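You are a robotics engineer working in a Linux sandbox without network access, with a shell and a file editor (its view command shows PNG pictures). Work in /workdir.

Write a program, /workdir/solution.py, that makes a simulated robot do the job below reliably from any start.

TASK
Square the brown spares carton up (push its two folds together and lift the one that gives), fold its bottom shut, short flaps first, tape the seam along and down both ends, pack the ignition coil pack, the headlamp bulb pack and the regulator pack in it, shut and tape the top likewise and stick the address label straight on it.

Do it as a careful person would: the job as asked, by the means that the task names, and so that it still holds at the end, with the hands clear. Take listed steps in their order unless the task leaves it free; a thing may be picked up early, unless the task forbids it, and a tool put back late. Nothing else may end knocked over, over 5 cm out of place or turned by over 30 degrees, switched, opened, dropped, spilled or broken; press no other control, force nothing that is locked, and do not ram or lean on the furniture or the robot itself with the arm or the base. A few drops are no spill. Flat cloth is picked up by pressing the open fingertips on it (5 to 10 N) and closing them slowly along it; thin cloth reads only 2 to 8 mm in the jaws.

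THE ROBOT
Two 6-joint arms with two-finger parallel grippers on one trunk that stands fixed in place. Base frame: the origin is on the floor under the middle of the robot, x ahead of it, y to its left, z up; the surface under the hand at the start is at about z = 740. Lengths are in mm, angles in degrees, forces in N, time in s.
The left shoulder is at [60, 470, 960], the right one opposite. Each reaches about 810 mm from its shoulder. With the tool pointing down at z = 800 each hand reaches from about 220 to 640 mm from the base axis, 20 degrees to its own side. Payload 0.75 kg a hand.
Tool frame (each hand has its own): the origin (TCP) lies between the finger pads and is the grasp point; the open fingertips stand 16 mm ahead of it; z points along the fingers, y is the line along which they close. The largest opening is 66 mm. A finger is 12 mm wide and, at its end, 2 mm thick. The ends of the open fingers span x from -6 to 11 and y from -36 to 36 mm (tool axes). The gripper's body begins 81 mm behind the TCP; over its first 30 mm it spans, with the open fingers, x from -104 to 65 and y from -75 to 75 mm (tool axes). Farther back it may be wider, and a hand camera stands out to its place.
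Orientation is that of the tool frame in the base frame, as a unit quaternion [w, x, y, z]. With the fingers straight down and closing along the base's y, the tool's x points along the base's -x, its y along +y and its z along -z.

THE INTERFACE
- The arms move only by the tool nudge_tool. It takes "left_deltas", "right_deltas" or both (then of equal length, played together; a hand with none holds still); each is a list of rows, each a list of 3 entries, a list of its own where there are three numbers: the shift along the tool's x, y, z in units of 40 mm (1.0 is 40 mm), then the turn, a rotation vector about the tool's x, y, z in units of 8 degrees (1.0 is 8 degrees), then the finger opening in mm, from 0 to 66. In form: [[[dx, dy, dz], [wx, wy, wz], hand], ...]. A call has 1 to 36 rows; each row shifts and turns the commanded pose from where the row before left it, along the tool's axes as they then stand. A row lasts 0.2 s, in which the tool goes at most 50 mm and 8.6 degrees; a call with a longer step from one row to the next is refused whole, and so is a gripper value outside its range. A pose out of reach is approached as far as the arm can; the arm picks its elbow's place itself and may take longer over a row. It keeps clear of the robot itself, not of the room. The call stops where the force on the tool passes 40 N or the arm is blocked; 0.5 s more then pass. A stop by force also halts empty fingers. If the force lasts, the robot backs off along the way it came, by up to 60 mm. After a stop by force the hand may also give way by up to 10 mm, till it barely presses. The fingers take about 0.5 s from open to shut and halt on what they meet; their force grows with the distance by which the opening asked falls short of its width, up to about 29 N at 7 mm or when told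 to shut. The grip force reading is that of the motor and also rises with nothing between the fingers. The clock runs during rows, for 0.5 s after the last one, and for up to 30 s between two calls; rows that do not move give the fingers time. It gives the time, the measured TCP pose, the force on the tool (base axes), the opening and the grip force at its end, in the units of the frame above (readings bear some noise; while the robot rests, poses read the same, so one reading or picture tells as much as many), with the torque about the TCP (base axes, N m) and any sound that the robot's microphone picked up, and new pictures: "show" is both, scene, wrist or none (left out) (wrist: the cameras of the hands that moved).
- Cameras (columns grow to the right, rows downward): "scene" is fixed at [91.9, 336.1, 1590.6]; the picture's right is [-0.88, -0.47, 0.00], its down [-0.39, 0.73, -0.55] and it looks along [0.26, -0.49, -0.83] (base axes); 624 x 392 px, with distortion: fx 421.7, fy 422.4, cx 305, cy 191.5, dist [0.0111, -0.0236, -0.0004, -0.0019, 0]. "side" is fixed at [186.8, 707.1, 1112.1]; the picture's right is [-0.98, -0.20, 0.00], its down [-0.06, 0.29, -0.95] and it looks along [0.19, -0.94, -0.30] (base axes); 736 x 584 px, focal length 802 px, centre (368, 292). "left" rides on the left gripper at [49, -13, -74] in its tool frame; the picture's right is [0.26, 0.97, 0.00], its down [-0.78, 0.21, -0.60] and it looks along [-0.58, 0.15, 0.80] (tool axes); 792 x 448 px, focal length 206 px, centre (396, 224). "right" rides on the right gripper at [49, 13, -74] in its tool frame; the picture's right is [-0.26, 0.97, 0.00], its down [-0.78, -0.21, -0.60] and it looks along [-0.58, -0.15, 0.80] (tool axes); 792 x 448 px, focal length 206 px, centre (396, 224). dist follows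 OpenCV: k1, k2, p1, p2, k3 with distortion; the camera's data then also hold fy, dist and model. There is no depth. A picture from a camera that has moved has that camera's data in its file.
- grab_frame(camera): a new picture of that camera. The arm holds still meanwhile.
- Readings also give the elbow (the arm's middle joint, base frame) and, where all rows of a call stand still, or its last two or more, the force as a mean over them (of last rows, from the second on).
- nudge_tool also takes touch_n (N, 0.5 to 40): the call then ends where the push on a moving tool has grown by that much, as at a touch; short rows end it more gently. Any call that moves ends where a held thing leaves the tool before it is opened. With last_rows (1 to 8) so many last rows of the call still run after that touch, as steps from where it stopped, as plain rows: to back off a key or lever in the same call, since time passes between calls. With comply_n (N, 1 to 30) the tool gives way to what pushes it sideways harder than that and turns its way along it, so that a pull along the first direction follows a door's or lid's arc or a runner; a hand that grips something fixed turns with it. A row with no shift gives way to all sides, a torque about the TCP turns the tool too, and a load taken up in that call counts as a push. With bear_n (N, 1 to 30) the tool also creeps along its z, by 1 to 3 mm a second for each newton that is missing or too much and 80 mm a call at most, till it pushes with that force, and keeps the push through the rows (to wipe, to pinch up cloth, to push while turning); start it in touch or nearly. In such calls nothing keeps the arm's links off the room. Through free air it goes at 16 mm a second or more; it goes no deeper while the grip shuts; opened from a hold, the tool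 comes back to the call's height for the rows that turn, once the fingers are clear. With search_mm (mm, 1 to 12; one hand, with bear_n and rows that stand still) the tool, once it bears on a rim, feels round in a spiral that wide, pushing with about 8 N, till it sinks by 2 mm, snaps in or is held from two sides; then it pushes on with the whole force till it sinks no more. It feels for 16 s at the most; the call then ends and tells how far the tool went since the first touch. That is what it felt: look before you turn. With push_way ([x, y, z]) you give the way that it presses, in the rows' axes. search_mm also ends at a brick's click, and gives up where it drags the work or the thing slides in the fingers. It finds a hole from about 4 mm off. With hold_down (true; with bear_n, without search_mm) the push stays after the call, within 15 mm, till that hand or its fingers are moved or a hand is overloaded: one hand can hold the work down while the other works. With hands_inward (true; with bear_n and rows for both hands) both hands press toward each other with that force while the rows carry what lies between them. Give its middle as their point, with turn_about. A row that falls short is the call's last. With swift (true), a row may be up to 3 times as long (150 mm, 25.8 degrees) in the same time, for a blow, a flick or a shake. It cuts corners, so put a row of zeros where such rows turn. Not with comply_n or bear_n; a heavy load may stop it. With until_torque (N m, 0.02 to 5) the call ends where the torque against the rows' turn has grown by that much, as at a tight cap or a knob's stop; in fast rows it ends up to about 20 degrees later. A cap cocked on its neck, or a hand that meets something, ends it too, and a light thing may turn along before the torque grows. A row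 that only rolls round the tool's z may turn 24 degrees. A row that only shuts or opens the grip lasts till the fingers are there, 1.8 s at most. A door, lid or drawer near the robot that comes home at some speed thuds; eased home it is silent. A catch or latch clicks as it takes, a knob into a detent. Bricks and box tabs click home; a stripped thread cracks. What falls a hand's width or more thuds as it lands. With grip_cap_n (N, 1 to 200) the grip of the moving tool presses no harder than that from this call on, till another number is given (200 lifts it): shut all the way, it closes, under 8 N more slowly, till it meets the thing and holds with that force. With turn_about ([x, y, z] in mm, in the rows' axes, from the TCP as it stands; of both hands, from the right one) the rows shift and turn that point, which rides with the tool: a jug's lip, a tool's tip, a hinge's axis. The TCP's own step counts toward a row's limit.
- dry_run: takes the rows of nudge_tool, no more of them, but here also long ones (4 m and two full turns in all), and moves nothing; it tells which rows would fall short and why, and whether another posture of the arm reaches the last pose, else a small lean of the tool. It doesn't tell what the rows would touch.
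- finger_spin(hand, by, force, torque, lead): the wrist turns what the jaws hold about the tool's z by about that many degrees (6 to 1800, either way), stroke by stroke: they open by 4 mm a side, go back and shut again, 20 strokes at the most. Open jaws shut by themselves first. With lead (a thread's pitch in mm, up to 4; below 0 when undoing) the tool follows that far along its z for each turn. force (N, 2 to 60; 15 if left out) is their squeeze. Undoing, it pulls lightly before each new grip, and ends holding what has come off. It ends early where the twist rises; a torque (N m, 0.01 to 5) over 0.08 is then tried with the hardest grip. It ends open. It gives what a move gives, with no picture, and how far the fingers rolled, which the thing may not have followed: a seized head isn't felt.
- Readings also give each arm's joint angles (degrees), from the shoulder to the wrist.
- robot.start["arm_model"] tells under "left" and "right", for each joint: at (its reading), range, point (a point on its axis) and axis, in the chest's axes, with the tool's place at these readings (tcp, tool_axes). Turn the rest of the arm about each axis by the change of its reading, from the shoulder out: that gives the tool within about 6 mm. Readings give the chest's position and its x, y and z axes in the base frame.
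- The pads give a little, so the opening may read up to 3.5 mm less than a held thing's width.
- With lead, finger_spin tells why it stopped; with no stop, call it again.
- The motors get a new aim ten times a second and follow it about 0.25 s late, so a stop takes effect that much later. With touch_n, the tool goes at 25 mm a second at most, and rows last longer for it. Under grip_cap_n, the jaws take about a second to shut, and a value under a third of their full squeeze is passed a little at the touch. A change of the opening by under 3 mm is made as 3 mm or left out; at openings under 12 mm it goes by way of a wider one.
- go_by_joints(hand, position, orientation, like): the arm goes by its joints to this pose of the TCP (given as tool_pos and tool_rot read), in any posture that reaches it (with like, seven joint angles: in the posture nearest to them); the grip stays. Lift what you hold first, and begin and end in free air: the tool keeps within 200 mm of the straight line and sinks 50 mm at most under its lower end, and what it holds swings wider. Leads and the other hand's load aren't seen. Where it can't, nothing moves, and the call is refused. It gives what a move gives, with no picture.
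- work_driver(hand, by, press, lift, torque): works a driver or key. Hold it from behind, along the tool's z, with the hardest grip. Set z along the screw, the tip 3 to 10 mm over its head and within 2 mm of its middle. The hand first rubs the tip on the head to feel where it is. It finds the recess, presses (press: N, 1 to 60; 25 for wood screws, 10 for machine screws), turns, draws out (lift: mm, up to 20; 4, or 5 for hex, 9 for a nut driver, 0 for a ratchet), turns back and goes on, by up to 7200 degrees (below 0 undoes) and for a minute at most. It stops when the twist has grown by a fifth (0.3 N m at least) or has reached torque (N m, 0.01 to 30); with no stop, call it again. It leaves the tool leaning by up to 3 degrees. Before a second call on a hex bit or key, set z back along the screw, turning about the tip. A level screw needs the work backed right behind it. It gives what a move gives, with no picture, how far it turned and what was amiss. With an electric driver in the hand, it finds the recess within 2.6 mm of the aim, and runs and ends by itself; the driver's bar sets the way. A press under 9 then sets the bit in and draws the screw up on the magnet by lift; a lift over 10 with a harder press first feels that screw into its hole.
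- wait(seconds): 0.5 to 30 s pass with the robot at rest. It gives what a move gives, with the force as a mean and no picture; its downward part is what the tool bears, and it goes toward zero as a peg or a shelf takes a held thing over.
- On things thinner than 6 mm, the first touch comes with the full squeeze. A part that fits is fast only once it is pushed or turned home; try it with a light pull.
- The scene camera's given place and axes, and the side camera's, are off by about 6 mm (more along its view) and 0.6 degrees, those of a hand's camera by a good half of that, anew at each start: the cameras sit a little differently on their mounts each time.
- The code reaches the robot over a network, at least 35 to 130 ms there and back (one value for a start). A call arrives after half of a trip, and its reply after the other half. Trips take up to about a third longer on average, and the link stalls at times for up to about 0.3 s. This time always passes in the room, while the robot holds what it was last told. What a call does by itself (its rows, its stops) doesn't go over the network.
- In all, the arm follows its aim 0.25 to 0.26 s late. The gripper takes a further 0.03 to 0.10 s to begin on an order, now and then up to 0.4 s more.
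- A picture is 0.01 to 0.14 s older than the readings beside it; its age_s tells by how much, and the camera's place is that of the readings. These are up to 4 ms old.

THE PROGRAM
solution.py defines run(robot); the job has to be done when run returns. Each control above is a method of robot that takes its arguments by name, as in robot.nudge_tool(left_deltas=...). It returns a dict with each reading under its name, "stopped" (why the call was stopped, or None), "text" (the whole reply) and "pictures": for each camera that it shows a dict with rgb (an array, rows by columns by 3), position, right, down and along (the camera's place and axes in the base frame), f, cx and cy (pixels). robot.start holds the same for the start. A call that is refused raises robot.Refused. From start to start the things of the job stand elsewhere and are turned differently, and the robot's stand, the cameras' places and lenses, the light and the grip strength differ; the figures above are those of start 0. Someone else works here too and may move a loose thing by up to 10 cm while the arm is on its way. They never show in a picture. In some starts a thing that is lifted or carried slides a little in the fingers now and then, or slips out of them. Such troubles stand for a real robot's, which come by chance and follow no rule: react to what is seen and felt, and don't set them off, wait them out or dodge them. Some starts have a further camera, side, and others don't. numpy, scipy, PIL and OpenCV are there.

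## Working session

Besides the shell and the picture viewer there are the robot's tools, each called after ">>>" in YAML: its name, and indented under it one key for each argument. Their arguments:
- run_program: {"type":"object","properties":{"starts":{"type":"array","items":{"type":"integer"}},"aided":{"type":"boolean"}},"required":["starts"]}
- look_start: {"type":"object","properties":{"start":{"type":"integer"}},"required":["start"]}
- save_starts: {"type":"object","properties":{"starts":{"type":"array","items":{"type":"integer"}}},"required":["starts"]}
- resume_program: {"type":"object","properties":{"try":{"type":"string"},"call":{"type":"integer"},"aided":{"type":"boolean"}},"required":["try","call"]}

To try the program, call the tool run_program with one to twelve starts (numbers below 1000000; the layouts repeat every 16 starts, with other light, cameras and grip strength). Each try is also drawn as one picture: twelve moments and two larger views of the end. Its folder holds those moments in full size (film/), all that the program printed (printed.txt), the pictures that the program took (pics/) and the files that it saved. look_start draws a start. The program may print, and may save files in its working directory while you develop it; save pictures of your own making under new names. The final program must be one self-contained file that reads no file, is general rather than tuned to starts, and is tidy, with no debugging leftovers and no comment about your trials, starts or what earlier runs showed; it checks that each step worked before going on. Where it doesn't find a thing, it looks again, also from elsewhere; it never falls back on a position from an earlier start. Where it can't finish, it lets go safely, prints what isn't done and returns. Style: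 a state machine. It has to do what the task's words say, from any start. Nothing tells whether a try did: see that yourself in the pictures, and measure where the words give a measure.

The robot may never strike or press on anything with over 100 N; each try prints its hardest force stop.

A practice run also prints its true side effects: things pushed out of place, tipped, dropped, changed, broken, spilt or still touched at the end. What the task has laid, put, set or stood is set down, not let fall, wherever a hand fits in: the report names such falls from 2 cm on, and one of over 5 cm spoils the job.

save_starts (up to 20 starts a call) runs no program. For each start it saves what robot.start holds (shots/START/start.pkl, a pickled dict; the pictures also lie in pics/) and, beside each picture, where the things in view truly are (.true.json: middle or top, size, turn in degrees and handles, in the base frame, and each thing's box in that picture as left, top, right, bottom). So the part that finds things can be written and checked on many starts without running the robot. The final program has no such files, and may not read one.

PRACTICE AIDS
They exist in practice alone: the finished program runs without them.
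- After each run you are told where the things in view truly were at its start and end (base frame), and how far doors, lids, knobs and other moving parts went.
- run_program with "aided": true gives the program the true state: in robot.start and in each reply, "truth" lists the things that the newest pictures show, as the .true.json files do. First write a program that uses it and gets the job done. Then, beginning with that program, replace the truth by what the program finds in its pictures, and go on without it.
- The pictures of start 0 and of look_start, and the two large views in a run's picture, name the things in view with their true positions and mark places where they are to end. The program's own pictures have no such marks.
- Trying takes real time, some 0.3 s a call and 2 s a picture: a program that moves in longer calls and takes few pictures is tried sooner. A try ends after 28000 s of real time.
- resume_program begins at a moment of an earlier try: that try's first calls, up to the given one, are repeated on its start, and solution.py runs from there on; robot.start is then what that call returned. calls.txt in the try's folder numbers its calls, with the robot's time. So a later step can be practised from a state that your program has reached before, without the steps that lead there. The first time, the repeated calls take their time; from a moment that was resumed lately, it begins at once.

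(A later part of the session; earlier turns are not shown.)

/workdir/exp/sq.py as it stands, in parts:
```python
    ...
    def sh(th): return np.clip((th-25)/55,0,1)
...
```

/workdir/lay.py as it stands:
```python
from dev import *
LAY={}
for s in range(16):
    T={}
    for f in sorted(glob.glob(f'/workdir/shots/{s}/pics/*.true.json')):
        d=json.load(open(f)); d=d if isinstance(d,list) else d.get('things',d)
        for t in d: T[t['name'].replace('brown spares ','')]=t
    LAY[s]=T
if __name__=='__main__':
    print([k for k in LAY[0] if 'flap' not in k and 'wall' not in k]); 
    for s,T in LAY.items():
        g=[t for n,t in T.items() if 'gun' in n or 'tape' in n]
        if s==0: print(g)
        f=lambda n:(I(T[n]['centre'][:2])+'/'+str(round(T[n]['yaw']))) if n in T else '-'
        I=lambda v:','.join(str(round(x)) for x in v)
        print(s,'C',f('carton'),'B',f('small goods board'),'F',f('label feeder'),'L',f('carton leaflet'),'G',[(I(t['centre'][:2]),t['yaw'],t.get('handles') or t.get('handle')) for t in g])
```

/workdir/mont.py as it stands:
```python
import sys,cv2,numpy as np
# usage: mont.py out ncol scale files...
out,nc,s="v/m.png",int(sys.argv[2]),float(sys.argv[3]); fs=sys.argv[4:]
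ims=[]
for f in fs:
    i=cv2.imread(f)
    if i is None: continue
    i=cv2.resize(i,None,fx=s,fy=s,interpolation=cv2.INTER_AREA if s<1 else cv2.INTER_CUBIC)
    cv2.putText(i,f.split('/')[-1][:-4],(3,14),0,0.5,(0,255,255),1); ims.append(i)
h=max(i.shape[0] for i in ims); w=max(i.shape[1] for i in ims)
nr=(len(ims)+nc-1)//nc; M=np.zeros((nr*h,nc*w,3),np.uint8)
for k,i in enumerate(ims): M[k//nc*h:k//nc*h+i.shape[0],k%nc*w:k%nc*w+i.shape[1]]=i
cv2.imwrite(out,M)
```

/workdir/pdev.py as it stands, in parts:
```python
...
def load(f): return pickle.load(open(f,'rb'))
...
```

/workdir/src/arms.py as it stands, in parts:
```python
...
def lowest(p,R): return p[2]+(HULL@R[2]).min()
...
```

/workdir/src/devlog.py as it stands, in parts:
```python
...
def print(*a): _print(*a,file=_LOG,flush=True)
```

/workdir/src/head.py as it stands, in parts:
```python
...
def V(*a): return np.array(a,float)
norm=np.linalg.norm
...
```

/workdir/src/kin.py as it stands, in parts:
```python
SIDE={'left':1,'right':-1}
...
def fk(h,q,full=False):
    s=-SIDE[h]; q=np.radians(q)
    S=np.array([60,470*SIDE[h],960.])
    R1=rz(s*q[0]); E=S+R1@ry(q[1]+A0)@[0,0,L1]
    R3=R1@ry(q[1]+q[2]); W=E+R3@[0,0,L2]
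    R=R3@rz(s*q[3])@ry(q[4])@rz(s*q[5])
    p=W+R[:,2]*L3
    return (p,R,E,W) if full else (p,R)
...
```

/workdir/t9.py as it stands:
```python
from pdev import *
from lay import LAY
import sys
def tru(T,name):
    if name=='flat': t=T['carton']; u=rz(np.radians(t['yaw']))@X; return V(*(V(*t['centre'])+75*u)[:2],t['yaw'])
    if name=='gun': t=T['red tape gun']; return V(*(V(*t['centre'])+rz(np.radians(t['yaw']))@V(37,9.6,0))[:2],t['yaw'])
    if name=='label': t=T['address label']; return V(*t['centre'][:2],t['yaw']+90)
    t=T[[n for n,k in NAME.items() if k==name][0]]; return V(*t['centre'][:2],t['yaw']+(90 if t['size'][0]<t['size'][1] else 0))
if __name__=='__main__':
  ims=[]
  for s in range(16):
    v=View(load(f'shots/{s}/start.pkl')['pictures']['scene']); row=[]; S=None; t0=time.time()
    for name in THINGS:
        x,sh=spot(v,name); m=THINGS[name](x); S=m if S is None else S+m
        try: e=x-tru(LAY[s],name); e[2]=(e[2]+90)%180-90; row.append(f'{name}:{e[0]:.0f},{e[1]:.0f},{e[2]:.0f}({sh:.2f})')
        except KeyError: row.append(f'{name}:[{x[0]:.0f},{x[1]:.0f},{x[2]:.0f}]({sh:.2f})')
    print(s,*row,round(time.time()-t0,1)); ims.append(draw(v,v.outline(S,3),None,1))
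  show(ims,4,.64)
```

View /workdir/v/m.png

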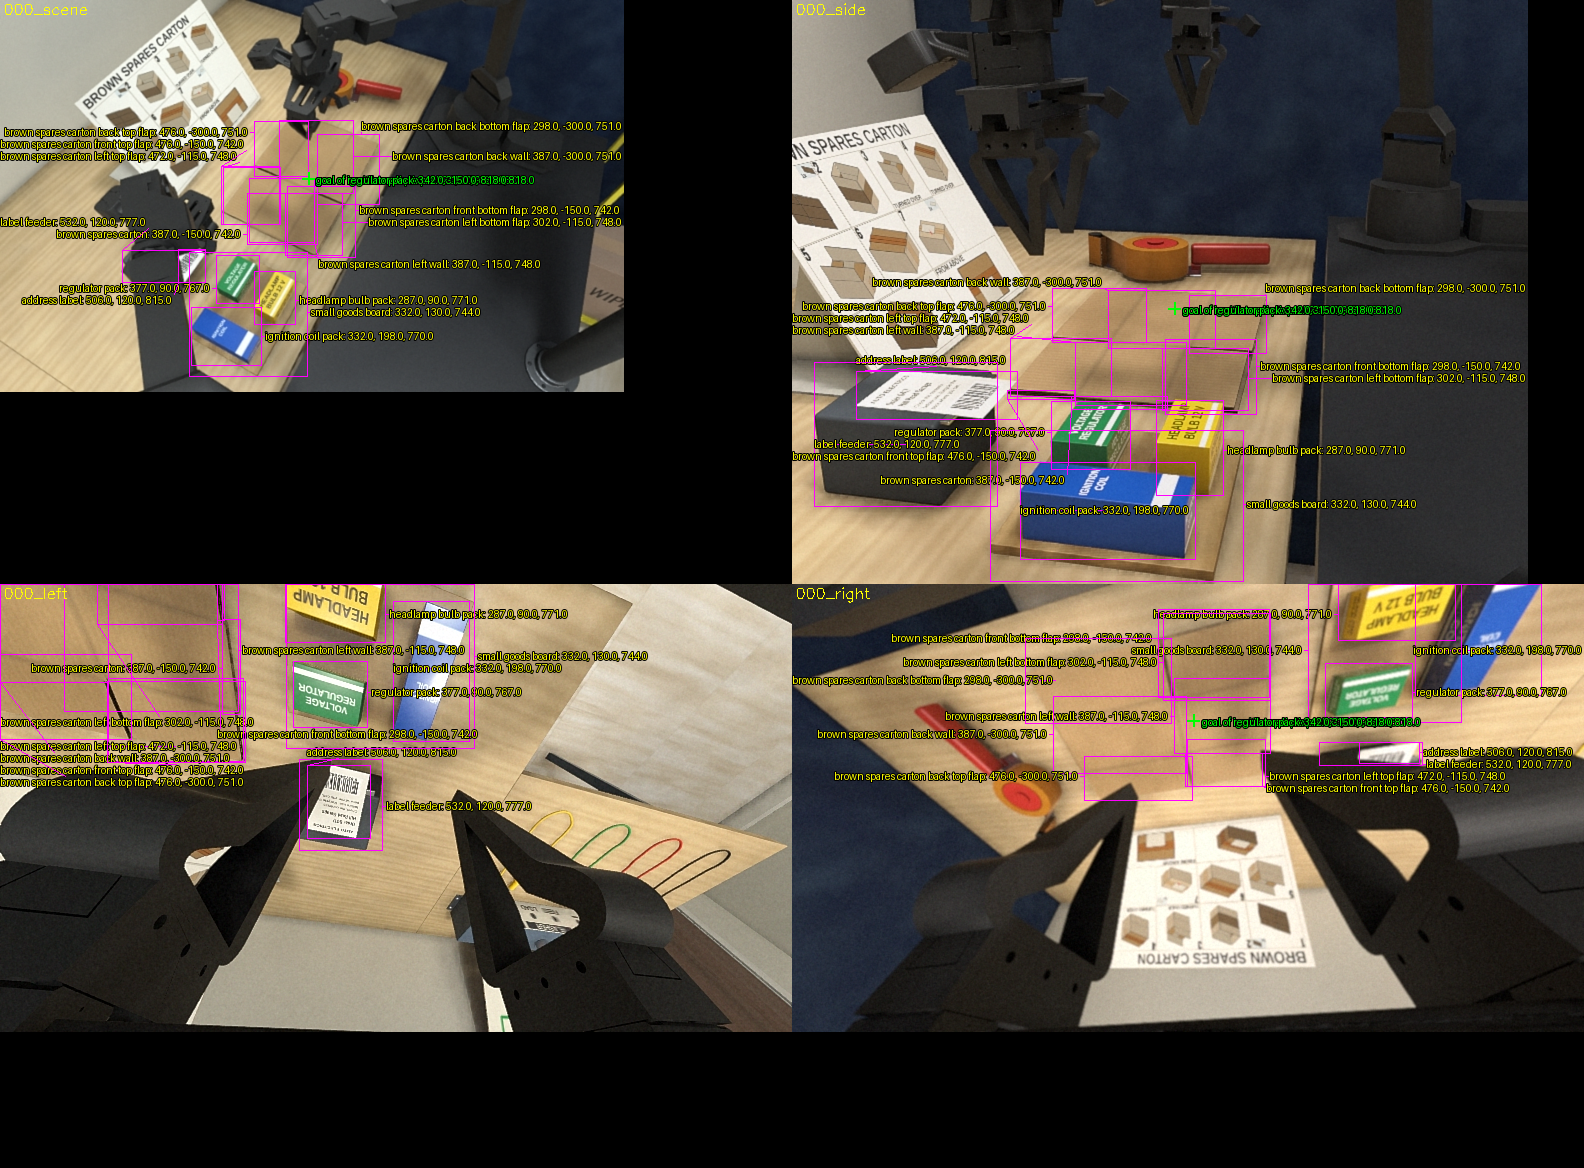

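```bash
cd /workdir; cat > d2.py <<'E'
from t9 import *
import itertools
def blocked(h,q,eye,P):
    p,R,E,W=fk(h,q,True); S=V(60,470*SIDE[h],960); k=np.linspace(0,1,7)[:,None]
    balls=np.vstack([S+(E-S)*k,E+(W-E)*k,W+(p-W)*k]); r=np.r_[[45]*14,45,60,95,100,85,55,40]; d=P-eye; d/=norm(d,axis=1)[:,None]
    return (norm(np.cross(d[:,None],balls-eye),axis=2)<r).any(1).mean()
P=np.stack(np.meshgrid(np.arange(280,620,40.),np.arange(-620,320,40.),[760]),-1).reshape(-1,3)
for s in range(16):
    eye=V(*load(f'shots/{s}/start.pkl')['pictures']['scene']['position']); out=[]
    for h in SIDE:
        C=[(blocked(h,V(a,b,c,0,d,0),eye,P),a,b,c,d) for a in(-70,-35,0,35,70) for b,c,d in((-42,128,75),(-70,140,60),(20,70,0),(10,90,-10))]
        C.sort(); out.append([(round(100*c[0]),)+c[1:3] for c in C[:3]])
    print(s,eye,*out)
for sh in((-42,128,75),(-70,140,60),(20,70,0),(10,90,-10)): print(sh,fk('left',V(0,sh[0],sh[1],0,sh[2],0),True)[::2],lowest(*fk('left',V(0,sh[0],sh[1],0,sh[2],0))))
E
python3 d2.py; python3 mont.py m 4 .62 shots/{14,12,10,7,3,5,9,13}/pics/000_scene.png
```

```text
0 [  91.9  336.1 1590.6] [(0, -70, -70), (0, -70, -42), (0, -70, 10)] [(0, -70, -70), (0, -70, -42), (0, -70, 10)]
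1 [ 221.1  662.3 1354.4] [(0, -70, -70), (0, -70, -42), (0, -70, 10)] [(0, -70, -70), (0, -70, -42), (0, -70, 10)]
2 [  19.5  447.7 1518.1] [(0, -70, -70), (0, -70, -42), (0, -70, 10)] [(0, -70, -70), (0, -70, -42), (0, -70, 10)]
3 [ 483.4  576.7 1449.2] [(0, -70, -70), (0, -70, -42), (0, -70, 10)] [(0, -70, -70), (0, -70, -42), (0, -70, 10)]
4 [ -66.9  587.5 1891.5] [(0, -70, -70), (0, -70, -42), (0, -70, 10)] [(0, -70, -70), (0, -70, -42), (0, -70, 10)]
5 [ 879.6  403.4 1517.3] [(0, -70, -70), (0, -70, -42), (0, -70, 10)] [(0, -70, -70), (0, -70, -42), (0, -70, 10)]
6 [ -15.8  286.3 1577.9] [(0, -70, -70), (0, -70, -42), (0, -70, 10)] [(0, -70, -70), (0, -70, -42), (0, -70, 10)]
7 [ 771.   568.1 1340. ] [(0, -70, -70), (0, -70, -42), (0, -70, 10)] [(0, -70, -70), (0, -70, -42), (0, -70, 10)]
8 [-153.   362.2 1482.2] [(0, -70, 10), (0, -70, 20), (0, -35, -70)] [(0, -70, -70), (0, -70, -42), (0, -70, 10)]
9 [ 371.9  562.  1445.2] [(0, -70, -70), (0, -70, -42), (0, -70, 10)] [(0, -70, -70), (0, -70, -42), (0, -70, 10)]
10 [ 766.6  310.4 1523. ] [(0, -70, -70), (0, -70, -42), (0, -70, 10)] [(0, -70, -70), (0, -70, -42), (0, -70, 10)]
11 [-166.6  404.4 1407.8] [(0, -70, 10), (0, -70, 20), (0, -35, 10)] [(0, -70, -70), (0, -70, -42), (0, -70, 10)]
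12 [  49.2 -759.1 1331.9] [(0, -70, -70), (0, -70, -42), (0, -70, 10)] [(0, 70, 10), (1, 70, 20), (7, 70, -42)]
13 [  71.   249.4 1570.8] [(0, -70, -70), (0, -70, -42), (0, -70, 10)] [(0, -70, -70), (0, -70, -42), (0, -70, 10)]
14 [ -11.3  905.5 1495.8] [(14, 70, 10), (15, 70, 20), (24, -70, 20)] [(0, -70, -70), (0, -70, -42), (0, -70, 10)]
15 [ 701.6  676.3 1347.7] [(0, -70, -70), (0, -70, -42), (0, -70, 10)] [(0, -70, -70), (0, -70, -42), (0, -70, 10)]
(-42, 128, 75) (array([ 268.2,  470. , 1055.1]), array([ -96.1,  470. , 1223.1])) 1039.9743107016222
(-70, 140, 60) (array([ 233.6,  470. , 1093.2]), array([-201.4,  470. , 1119. ])) 1082.87946863772
(20, 70, 0) (array([ 718.8,  470. , 1221.4]), array([ 219. ,  470. , 1221.4])) 1156.3855773279925
(10, 90, -10) (array([ 666.4,  470. , 1192.9]), array([ 171.2,  470. , 1245. ])) 1127.9278911787185
```

View /workdir/v/m.png

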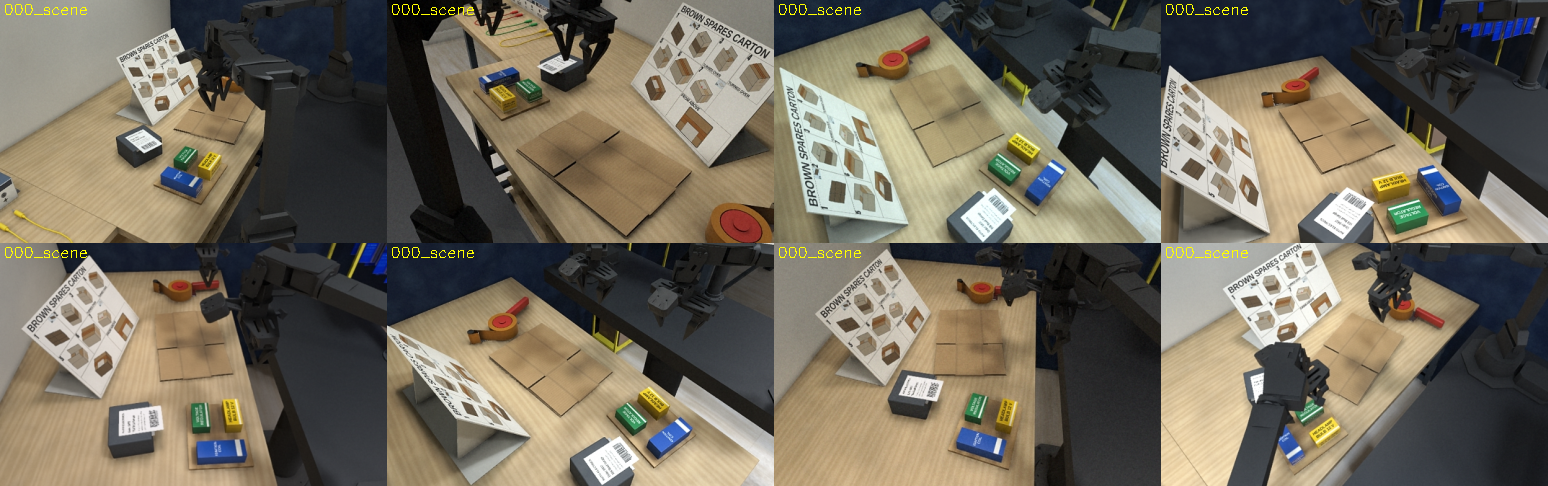

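```bash
cd /workdir; for r in 020 022; do echo == $r; cut -c1-150 runs/${r}_start0/log.txt | head -60; done; tail -12 runs/022_start0/solution.py | cut -c1-200; echo; cut -c1-170 runs/025_start0/log.txt | head -40; tail -8 runs/025_start0/solution.py
```

```text
== 020
14 2.0
17 2.2
20 11.7
19.5 l [390.7 -34.5 753.9] err [ 3.7 -1.3 -0.6] [-0.5 -0.9  0.6] F [ 5.2  0.4 -5. ] est [-4.1 -6.4  3.9] g 0.0 21.0 
19.5 r [ 388.1 -376.2  820.5] err [ 1.1 -2.1 -1.5] [ 0.5  0.7 -0.5] F [ -0.5 -11.6  -5.6] est [ 1.3 12.6 -4.9] g 66.0 0.2 
   TRUTH back wall:168; carton:[389.0, -149.0, 748.0] yaw -91.0 tilt 3 [740.0, 755.0]; left wall:12
22.5 l [395.1 -39.6 753.4] err [ 8.1  2.3 -0.9] [-0.1 -0.8  0.5] F [-10.2  21.2   6.3] est [-3.  -7.6  1.6] g 0.0 21.5 
22.5 r [ 387.9 -376.6  843.2] err [ 0.9 -4.5 -2.5] [-0.2  0.3 -0.3] F [-1.5 -7.5 -4.1] est [ 0.  11.  -0.6] g 66.0 0.2 
   TRUTH back wall:166; carton:[392.0, -155.0, 753.0] yaw -91.0 tilt 6 [740.0, 766.0]; left wall:14
25.1 l [395.6 -70.8 762.4] err [ 8.6 -2.8  8.8] [-0.9 -1.1  0.9] F [-7.2 16.3 11.4] est [-1.6 -7.8 -3.2] g 0.0 21.4 
25.1 r [ 388.2 -376.8  875.9] err [ 1.2 -1.3 -0.9] [ 0.2  0.3 -0.2] F [ 0.3 -4.9 -4.2] est [ 0.3  7.9 -3.7] g 66.0 0.0 
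   TRUTH back wall:133; carton:[392.0, -188.0, 747.0] yaw -91.0 tilt 3 [740.0, 754.0]; left wall:47
27.7 l [389.4 -94.8 751.8] err [ 2.4 -0.7 -1.1] [ 0.1 -0.5  0.2] F [-10.7  18.5   5.6] est [-1.7 -4.3  2. ] g 0.0 21.7 
27.7 r [ 388.5 -371.1  899.1] err [ 1.5  0.7 -1.5] [ 0.5 -0.1  0.5] F [ 0.2 -5.  -3.1] est [-1.1  4.8 -2. ] g 66.0 0.1 
   TRUTH back wall:121; carton:[389.0, -213.0, 742.0] yaw -90.0 tilt 0 [740.0, 745.0]; left wall:59; right wall:59
30.2 l [ 393.3 -127.4  750.3] err [ 6.3  1.7 -1.4] [ 0.  -0.4  0.6] F [-9.6 19.1  5.5] est [-1.9 -4.2  1.1] g 0.0 21.3 
30.2 r [ 388.7 -358.4  917.5] err [ 1.7  0.8 -0.9] [ 0.1 -0.1  0.5] F [ 0.3 -4.1 -2.6] est [-0.6  4.3 -2.2] g 66.0 0.0 
   TRUTH back wall:101; carton:[392.0, -247.0, 743.0] yaw -91.0 tilt 1 [740.0, 746.0]; left wall:79; right wall:79
32.8 l [ 391.1 -128.4  750.2] err [ 4.1  0.7 -1.5] [ 0.2 -0.2  0.3] F [ 1.9  1.4 -0.6] est [-0.9 -4.9  0.9] g 0.0 21.7 
32.8 r [ 388.6 -321.1  921.1] err [ 1.6 -1.1  1. ] [ 0.  -0.1  0.2] F [-9.7 -8.   7.6] est [ 0.5  5.9 -5.8] g 66.0 0.0 
   TRUTH back wall:86; carton:[390.0, -249.0, 743.0] yaw -91.0 tilt 1 [740.0, 747.0]; left wall:94; right wall:94
34.7 l [ 390.3 -128.4  750.4] err [ 3.3  0.7 -1.3] [ 0.3 -0.3  0.1] F [ 1.  -0.5 -0.1] est [-0.6 -0.8  1.7] g 0.0 20.7 
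34.7 r [ 387.9 -352.5  918.7] err [ 0.9 -2.5 -1.4] [-0.3  0.1  0.2] F [ 7.2  1.7 -2. ] est [-0.   1.4  1. ] g 66.0 0.0 
   TRUTH back wall:99; carton:[390.0, -249.0, 743.0] yaw -91.0 tilt 0 [740.0, 745.0]; left wall:81; right wall:81
36.8 r [ 386.5 -382.1  979. ] err [-0.5 -2.1 -1.1] [-0.2 -0.3  0.2] F [ 0.2  1.8 -5.4] est [-0.9  0.6  1.6] g 66.0 0.0 
   TRUTH back wall:144; carton:[390.0, -249.0, 742.0] yaw -91.0 tilt 0 [740.0, 743.0]; left wall:36; right wall:36
   TRUTH back B:0; back T:0; back wall:144; carton:[390.0, -249.0, 742.0] yaw -91.0 tilt 0 [740.0, 743.0]; front B:0; front T:0; left B:0; left T:0; l
== 022
resumed /workdir/runs/021_start0/states.pkl
alone 95.2 [390.0, -249.0, 742.0] 0 [-0.9 -1.2 -6.8] [-4.1 -2.8  6.7] [0.6 6.7 1.2]
at104 102.0 [392.0, -237.0, 742.0] 0 [-0.4 -1.6 -7. ] [-7.2 -3.9  4.2] [ 2.3 10.1  2.8]
at114 112.9 [392.0, -237.0, 742.0] 0 [-1.1 -3.6 -8. ] [-6.4 -4.3  4.2] [ 2.3 11.6  3.9]
at124 124.2 [392.0, -237.0, 742.0] 0 [-0.5 -3.7 -6.4] [-6.5 -3.8  5.1] [ 2.4 13.5  2.9]
at134 135.0 [391.0, -239.0, 742.0] 0 [-0.5 -3.1 -5.3] [-6.2 -5.4  4.7] [ 1.9 12.4  1.6]
back124 124.1 [391.0, -240.0, 742.0] 0 [ 0.7 -2.1 -3.2] [ 8.1  5.7 -3.2] [1.4 9.9 2.9]
back114 114.4 [391.0, -240.0, 742.0] 0 [-1.7 -4.2 -0.2] [ 8.4  4.9 -1.4] [ 2.9 11.1  2.2]
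back104 104.1 [391.0, -240.0, 742.0] 0 [-0.8 -4.6 -1.5] [ 8.7  4.4 -1.1] [ 2.  12.   2.7]
back94 94.1 [391.0, -240.0, 742.0] 0 [-1.3 -5.2 -0.6] [ 8.8  4.2 -1.3] [ 1.8 12.6  2.5]
back84 84.2 [390.0, -240.0, 742.0] 0 [-0.8 -5.1 -2.4] [ 8.2  3.9 -1.6] [ 1.4 12.7  3.6]
free 82.9 [390.0, -240.0, 742.0] 0 [-1.2 -2.8 -1.5] [ 1.3  0.8 -5.4] [ 4.1 10.4  6. ]
free2 82.9 [390.0, -240.0, 742.0] 0 [-1.2 -2.8 -1.5] [ 1.3  0.8 -5.4] [ 4.1 10.4  6. ]
    hinge=V(388,-360,745)
    def fold(th,r=150): t=np.radians(th); return hinge+r*(u*np.cos(t)+Z*np.sin(t))
    def ang(tag): A.pic('scene',tag); print(tag,opened(A),A.truth['carton']['centre'],A.truth['carton']['tilt'],A.felt('right'),A.force('right'),A.err('right'))
    def F(t): return unit(hinge-u*(50+(t-94)*1.8)-fold(t))*9
    A.both([(None,None,None,O)],[R(fold(94),F(94))],free=False)
    A.by('left',-u*10,free=False); A.path('left',[(A.goal['left'][0]-u*20+Z*150,),(V(380,200,1000),tilted(u,10,90))]); ang('alone')
    for top in (104,114,124,134):
        A.path('right',[R(fold(t),F(t)) for t in np.linspace(top-10,top,6)],free=False); ang(f'at{top}')
    A.pic('side','d1')
    for top in (124,114,104,94,84):
        A.path('right',[R(fold(t),F(t)*.4) for t in np.linspace(top+10,top,6)],free=False); ang(f'back{top}')
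    A.path('right',[(A.goal['right'][0]+u*20+Z*10,None,None,O),(A.goal['right'][0]+u*40+Z*80,)],step=5); ang('free'); robot.wait(seconds=10); ang('free2'); A.pic('side','d2')

resumed (np.float64(0.5000000000000924), '/workdir/runs/023_start0/states.pkl')
BOX a [ 386.2 -267.2  818.5] l [-0.02, -1.0, -0.0] h [1.0, -0.02, 0.0] th 84.2
   TRUTH back B:0; back T:0; front T:0; right B:-0; right T:-0
49.4 r [ 386.8 -395.   991.6] err [-1.2 -2.4 -0.5] [0.  0.1 0.2] F [ 2.1 -0.3 -4.5] est [ 0.7  1.  -0.8] g 50.0 0.0 
55.2 r [ 209.7 -268.8 1033.9] err [ 0.8 -4.   3.7] [-0.1 -0.3 -0.1] F [-0.3  7.4 -1.2] est [ 1.2  1.8 -2.5] g 50.0 0.0 
56.5 r [ 217.9 -264.   916.6] err [-0.7  0.9 -1.6] [-0.2  0.   0.1] F [-2.9  1.3  4.1] est [ 1.2 -0.1  0.3] g 50.0 0.0 
57.3 r [ 220.6 -264.7  895.4] err [-0.6  0.2  0.1] [-0.2 -0.1  0.4] F [-1.2  0.4  4. ] est [ 1.6 -0.2 -0.6] g 50.0 0.0 
BOX t0 [ 386.3 -267.2  818.5] l [-0.01, -1.0, -0.0] h [1.0, -0.01, 0.0] th 84.2
   TRUTH back B:0; back T:0; front B:0; left B:0; left T:0; right B:-0
59.6 r [ 326.6 -263.1  893.3] err [ 0.4  3.4 -2. ] [0.1 0.2 0.3] F [-2.8 -5.6  4.2] est [-2.2 -1.5  1.4] g 50.0 0.1 
61.2 r [ 326.  -268.4  894.6] err [-0.2 -1.9 -0.7] [-0.4  0.4 -0.3] F [ 0.2  3.6 -8.8] est [1.3 1.3 1. ] g 15.0 0.4 
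BOX t1 [ 386.2 -267.   818.8] l [-0.02, -1.0, 0.0] h [1.0, -0.02, -0.01] th 84.1
   TRUTH back B:-2; back T:0; front B:0; front T:0; left B:0; left T:0; right B:-0; right T:-0
64.3 r [ 431.3 -191.2  988.5] err [ 0.8 -2.9 -0.5] [-0.1 -0.1 -0.3] F [-6.1 -7.1 -0.5] est [-1.1  0.4  1. ] g 3.6 14.9 
BOX t2 [ 403.3 -209.3  893.9] l [-0.37, -0.92, 0.11] h [0.54, -0.31, -0.78] th 86.1
   TRUTH back B:-6; back T:0; front B:0; left B:0; left T:0; right B:-0; right T:-0
67.5 r [ 425.9 -161.1  935.8] err [ 7.3 -4.3  9.8] [ 0.6 -1.2  0.5] F [ 8.5  2.1 10.2] est [ 0.3  3.8 -9.1] g 5.2 17.8 
BOX t3 [381.  -90.3 866.2] l [-0.95, -0.3, -0.0] h [-0.0, 0.0, -1.0] th 86.2
   TRUTH back B:-7; back T:-7; front B:0; left B:0; left T:0; right B:-0; right T:-0
68.8 r [ 424.8 -155.1  939.1] err [ 6.2  1.7 13.1] [ 1.4 -1.8 -0.3] F [-1.8 -2.2 16.2] est [-1.1  0.7 -9.4] g 39.8 0.1 
70.5 r [ 419.  -156.8 1048.8] err [ 0.4 -0.  -7.2] [-0.6  0.6  0.1] F [-6.2 -6.  -4.2] est [-0.8 -1.   5.5] g 40.4 0.1 
BOX t4 [ 379.  -103.6  866.2] l [-0.96, -0.29, -0.0] h [0.0, -0.0, -1.0] th 84.8
   TRUTH back B:-0; back T:0; front B:0; left B:0; left T:0; right B:-0
    A.grip(h,50,1); A.swing(h,p-R[:,2]*120+Z*110,R,flip=False); A.move(h,p-R[:,2]*110); A.move(h,p-B[:,2]*105); box(A,'t0')
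    A.move(h,p,step=15); A.grip(h,0,5,grip_cap_n=15); box(A,'t1')
    A.play({h:P[:12]}); box(A,'t2'); A.play({h:P[12:]},free=False); box(A,'t3')
    A.grip(h,40); A.by(h,Z*130); box(A,'t4')
def run(robot):
    A=Arms(robot); u=-Y
    c,B,th=box(A,'a')
    stand(A,c,B,V(420,-80,0))
```

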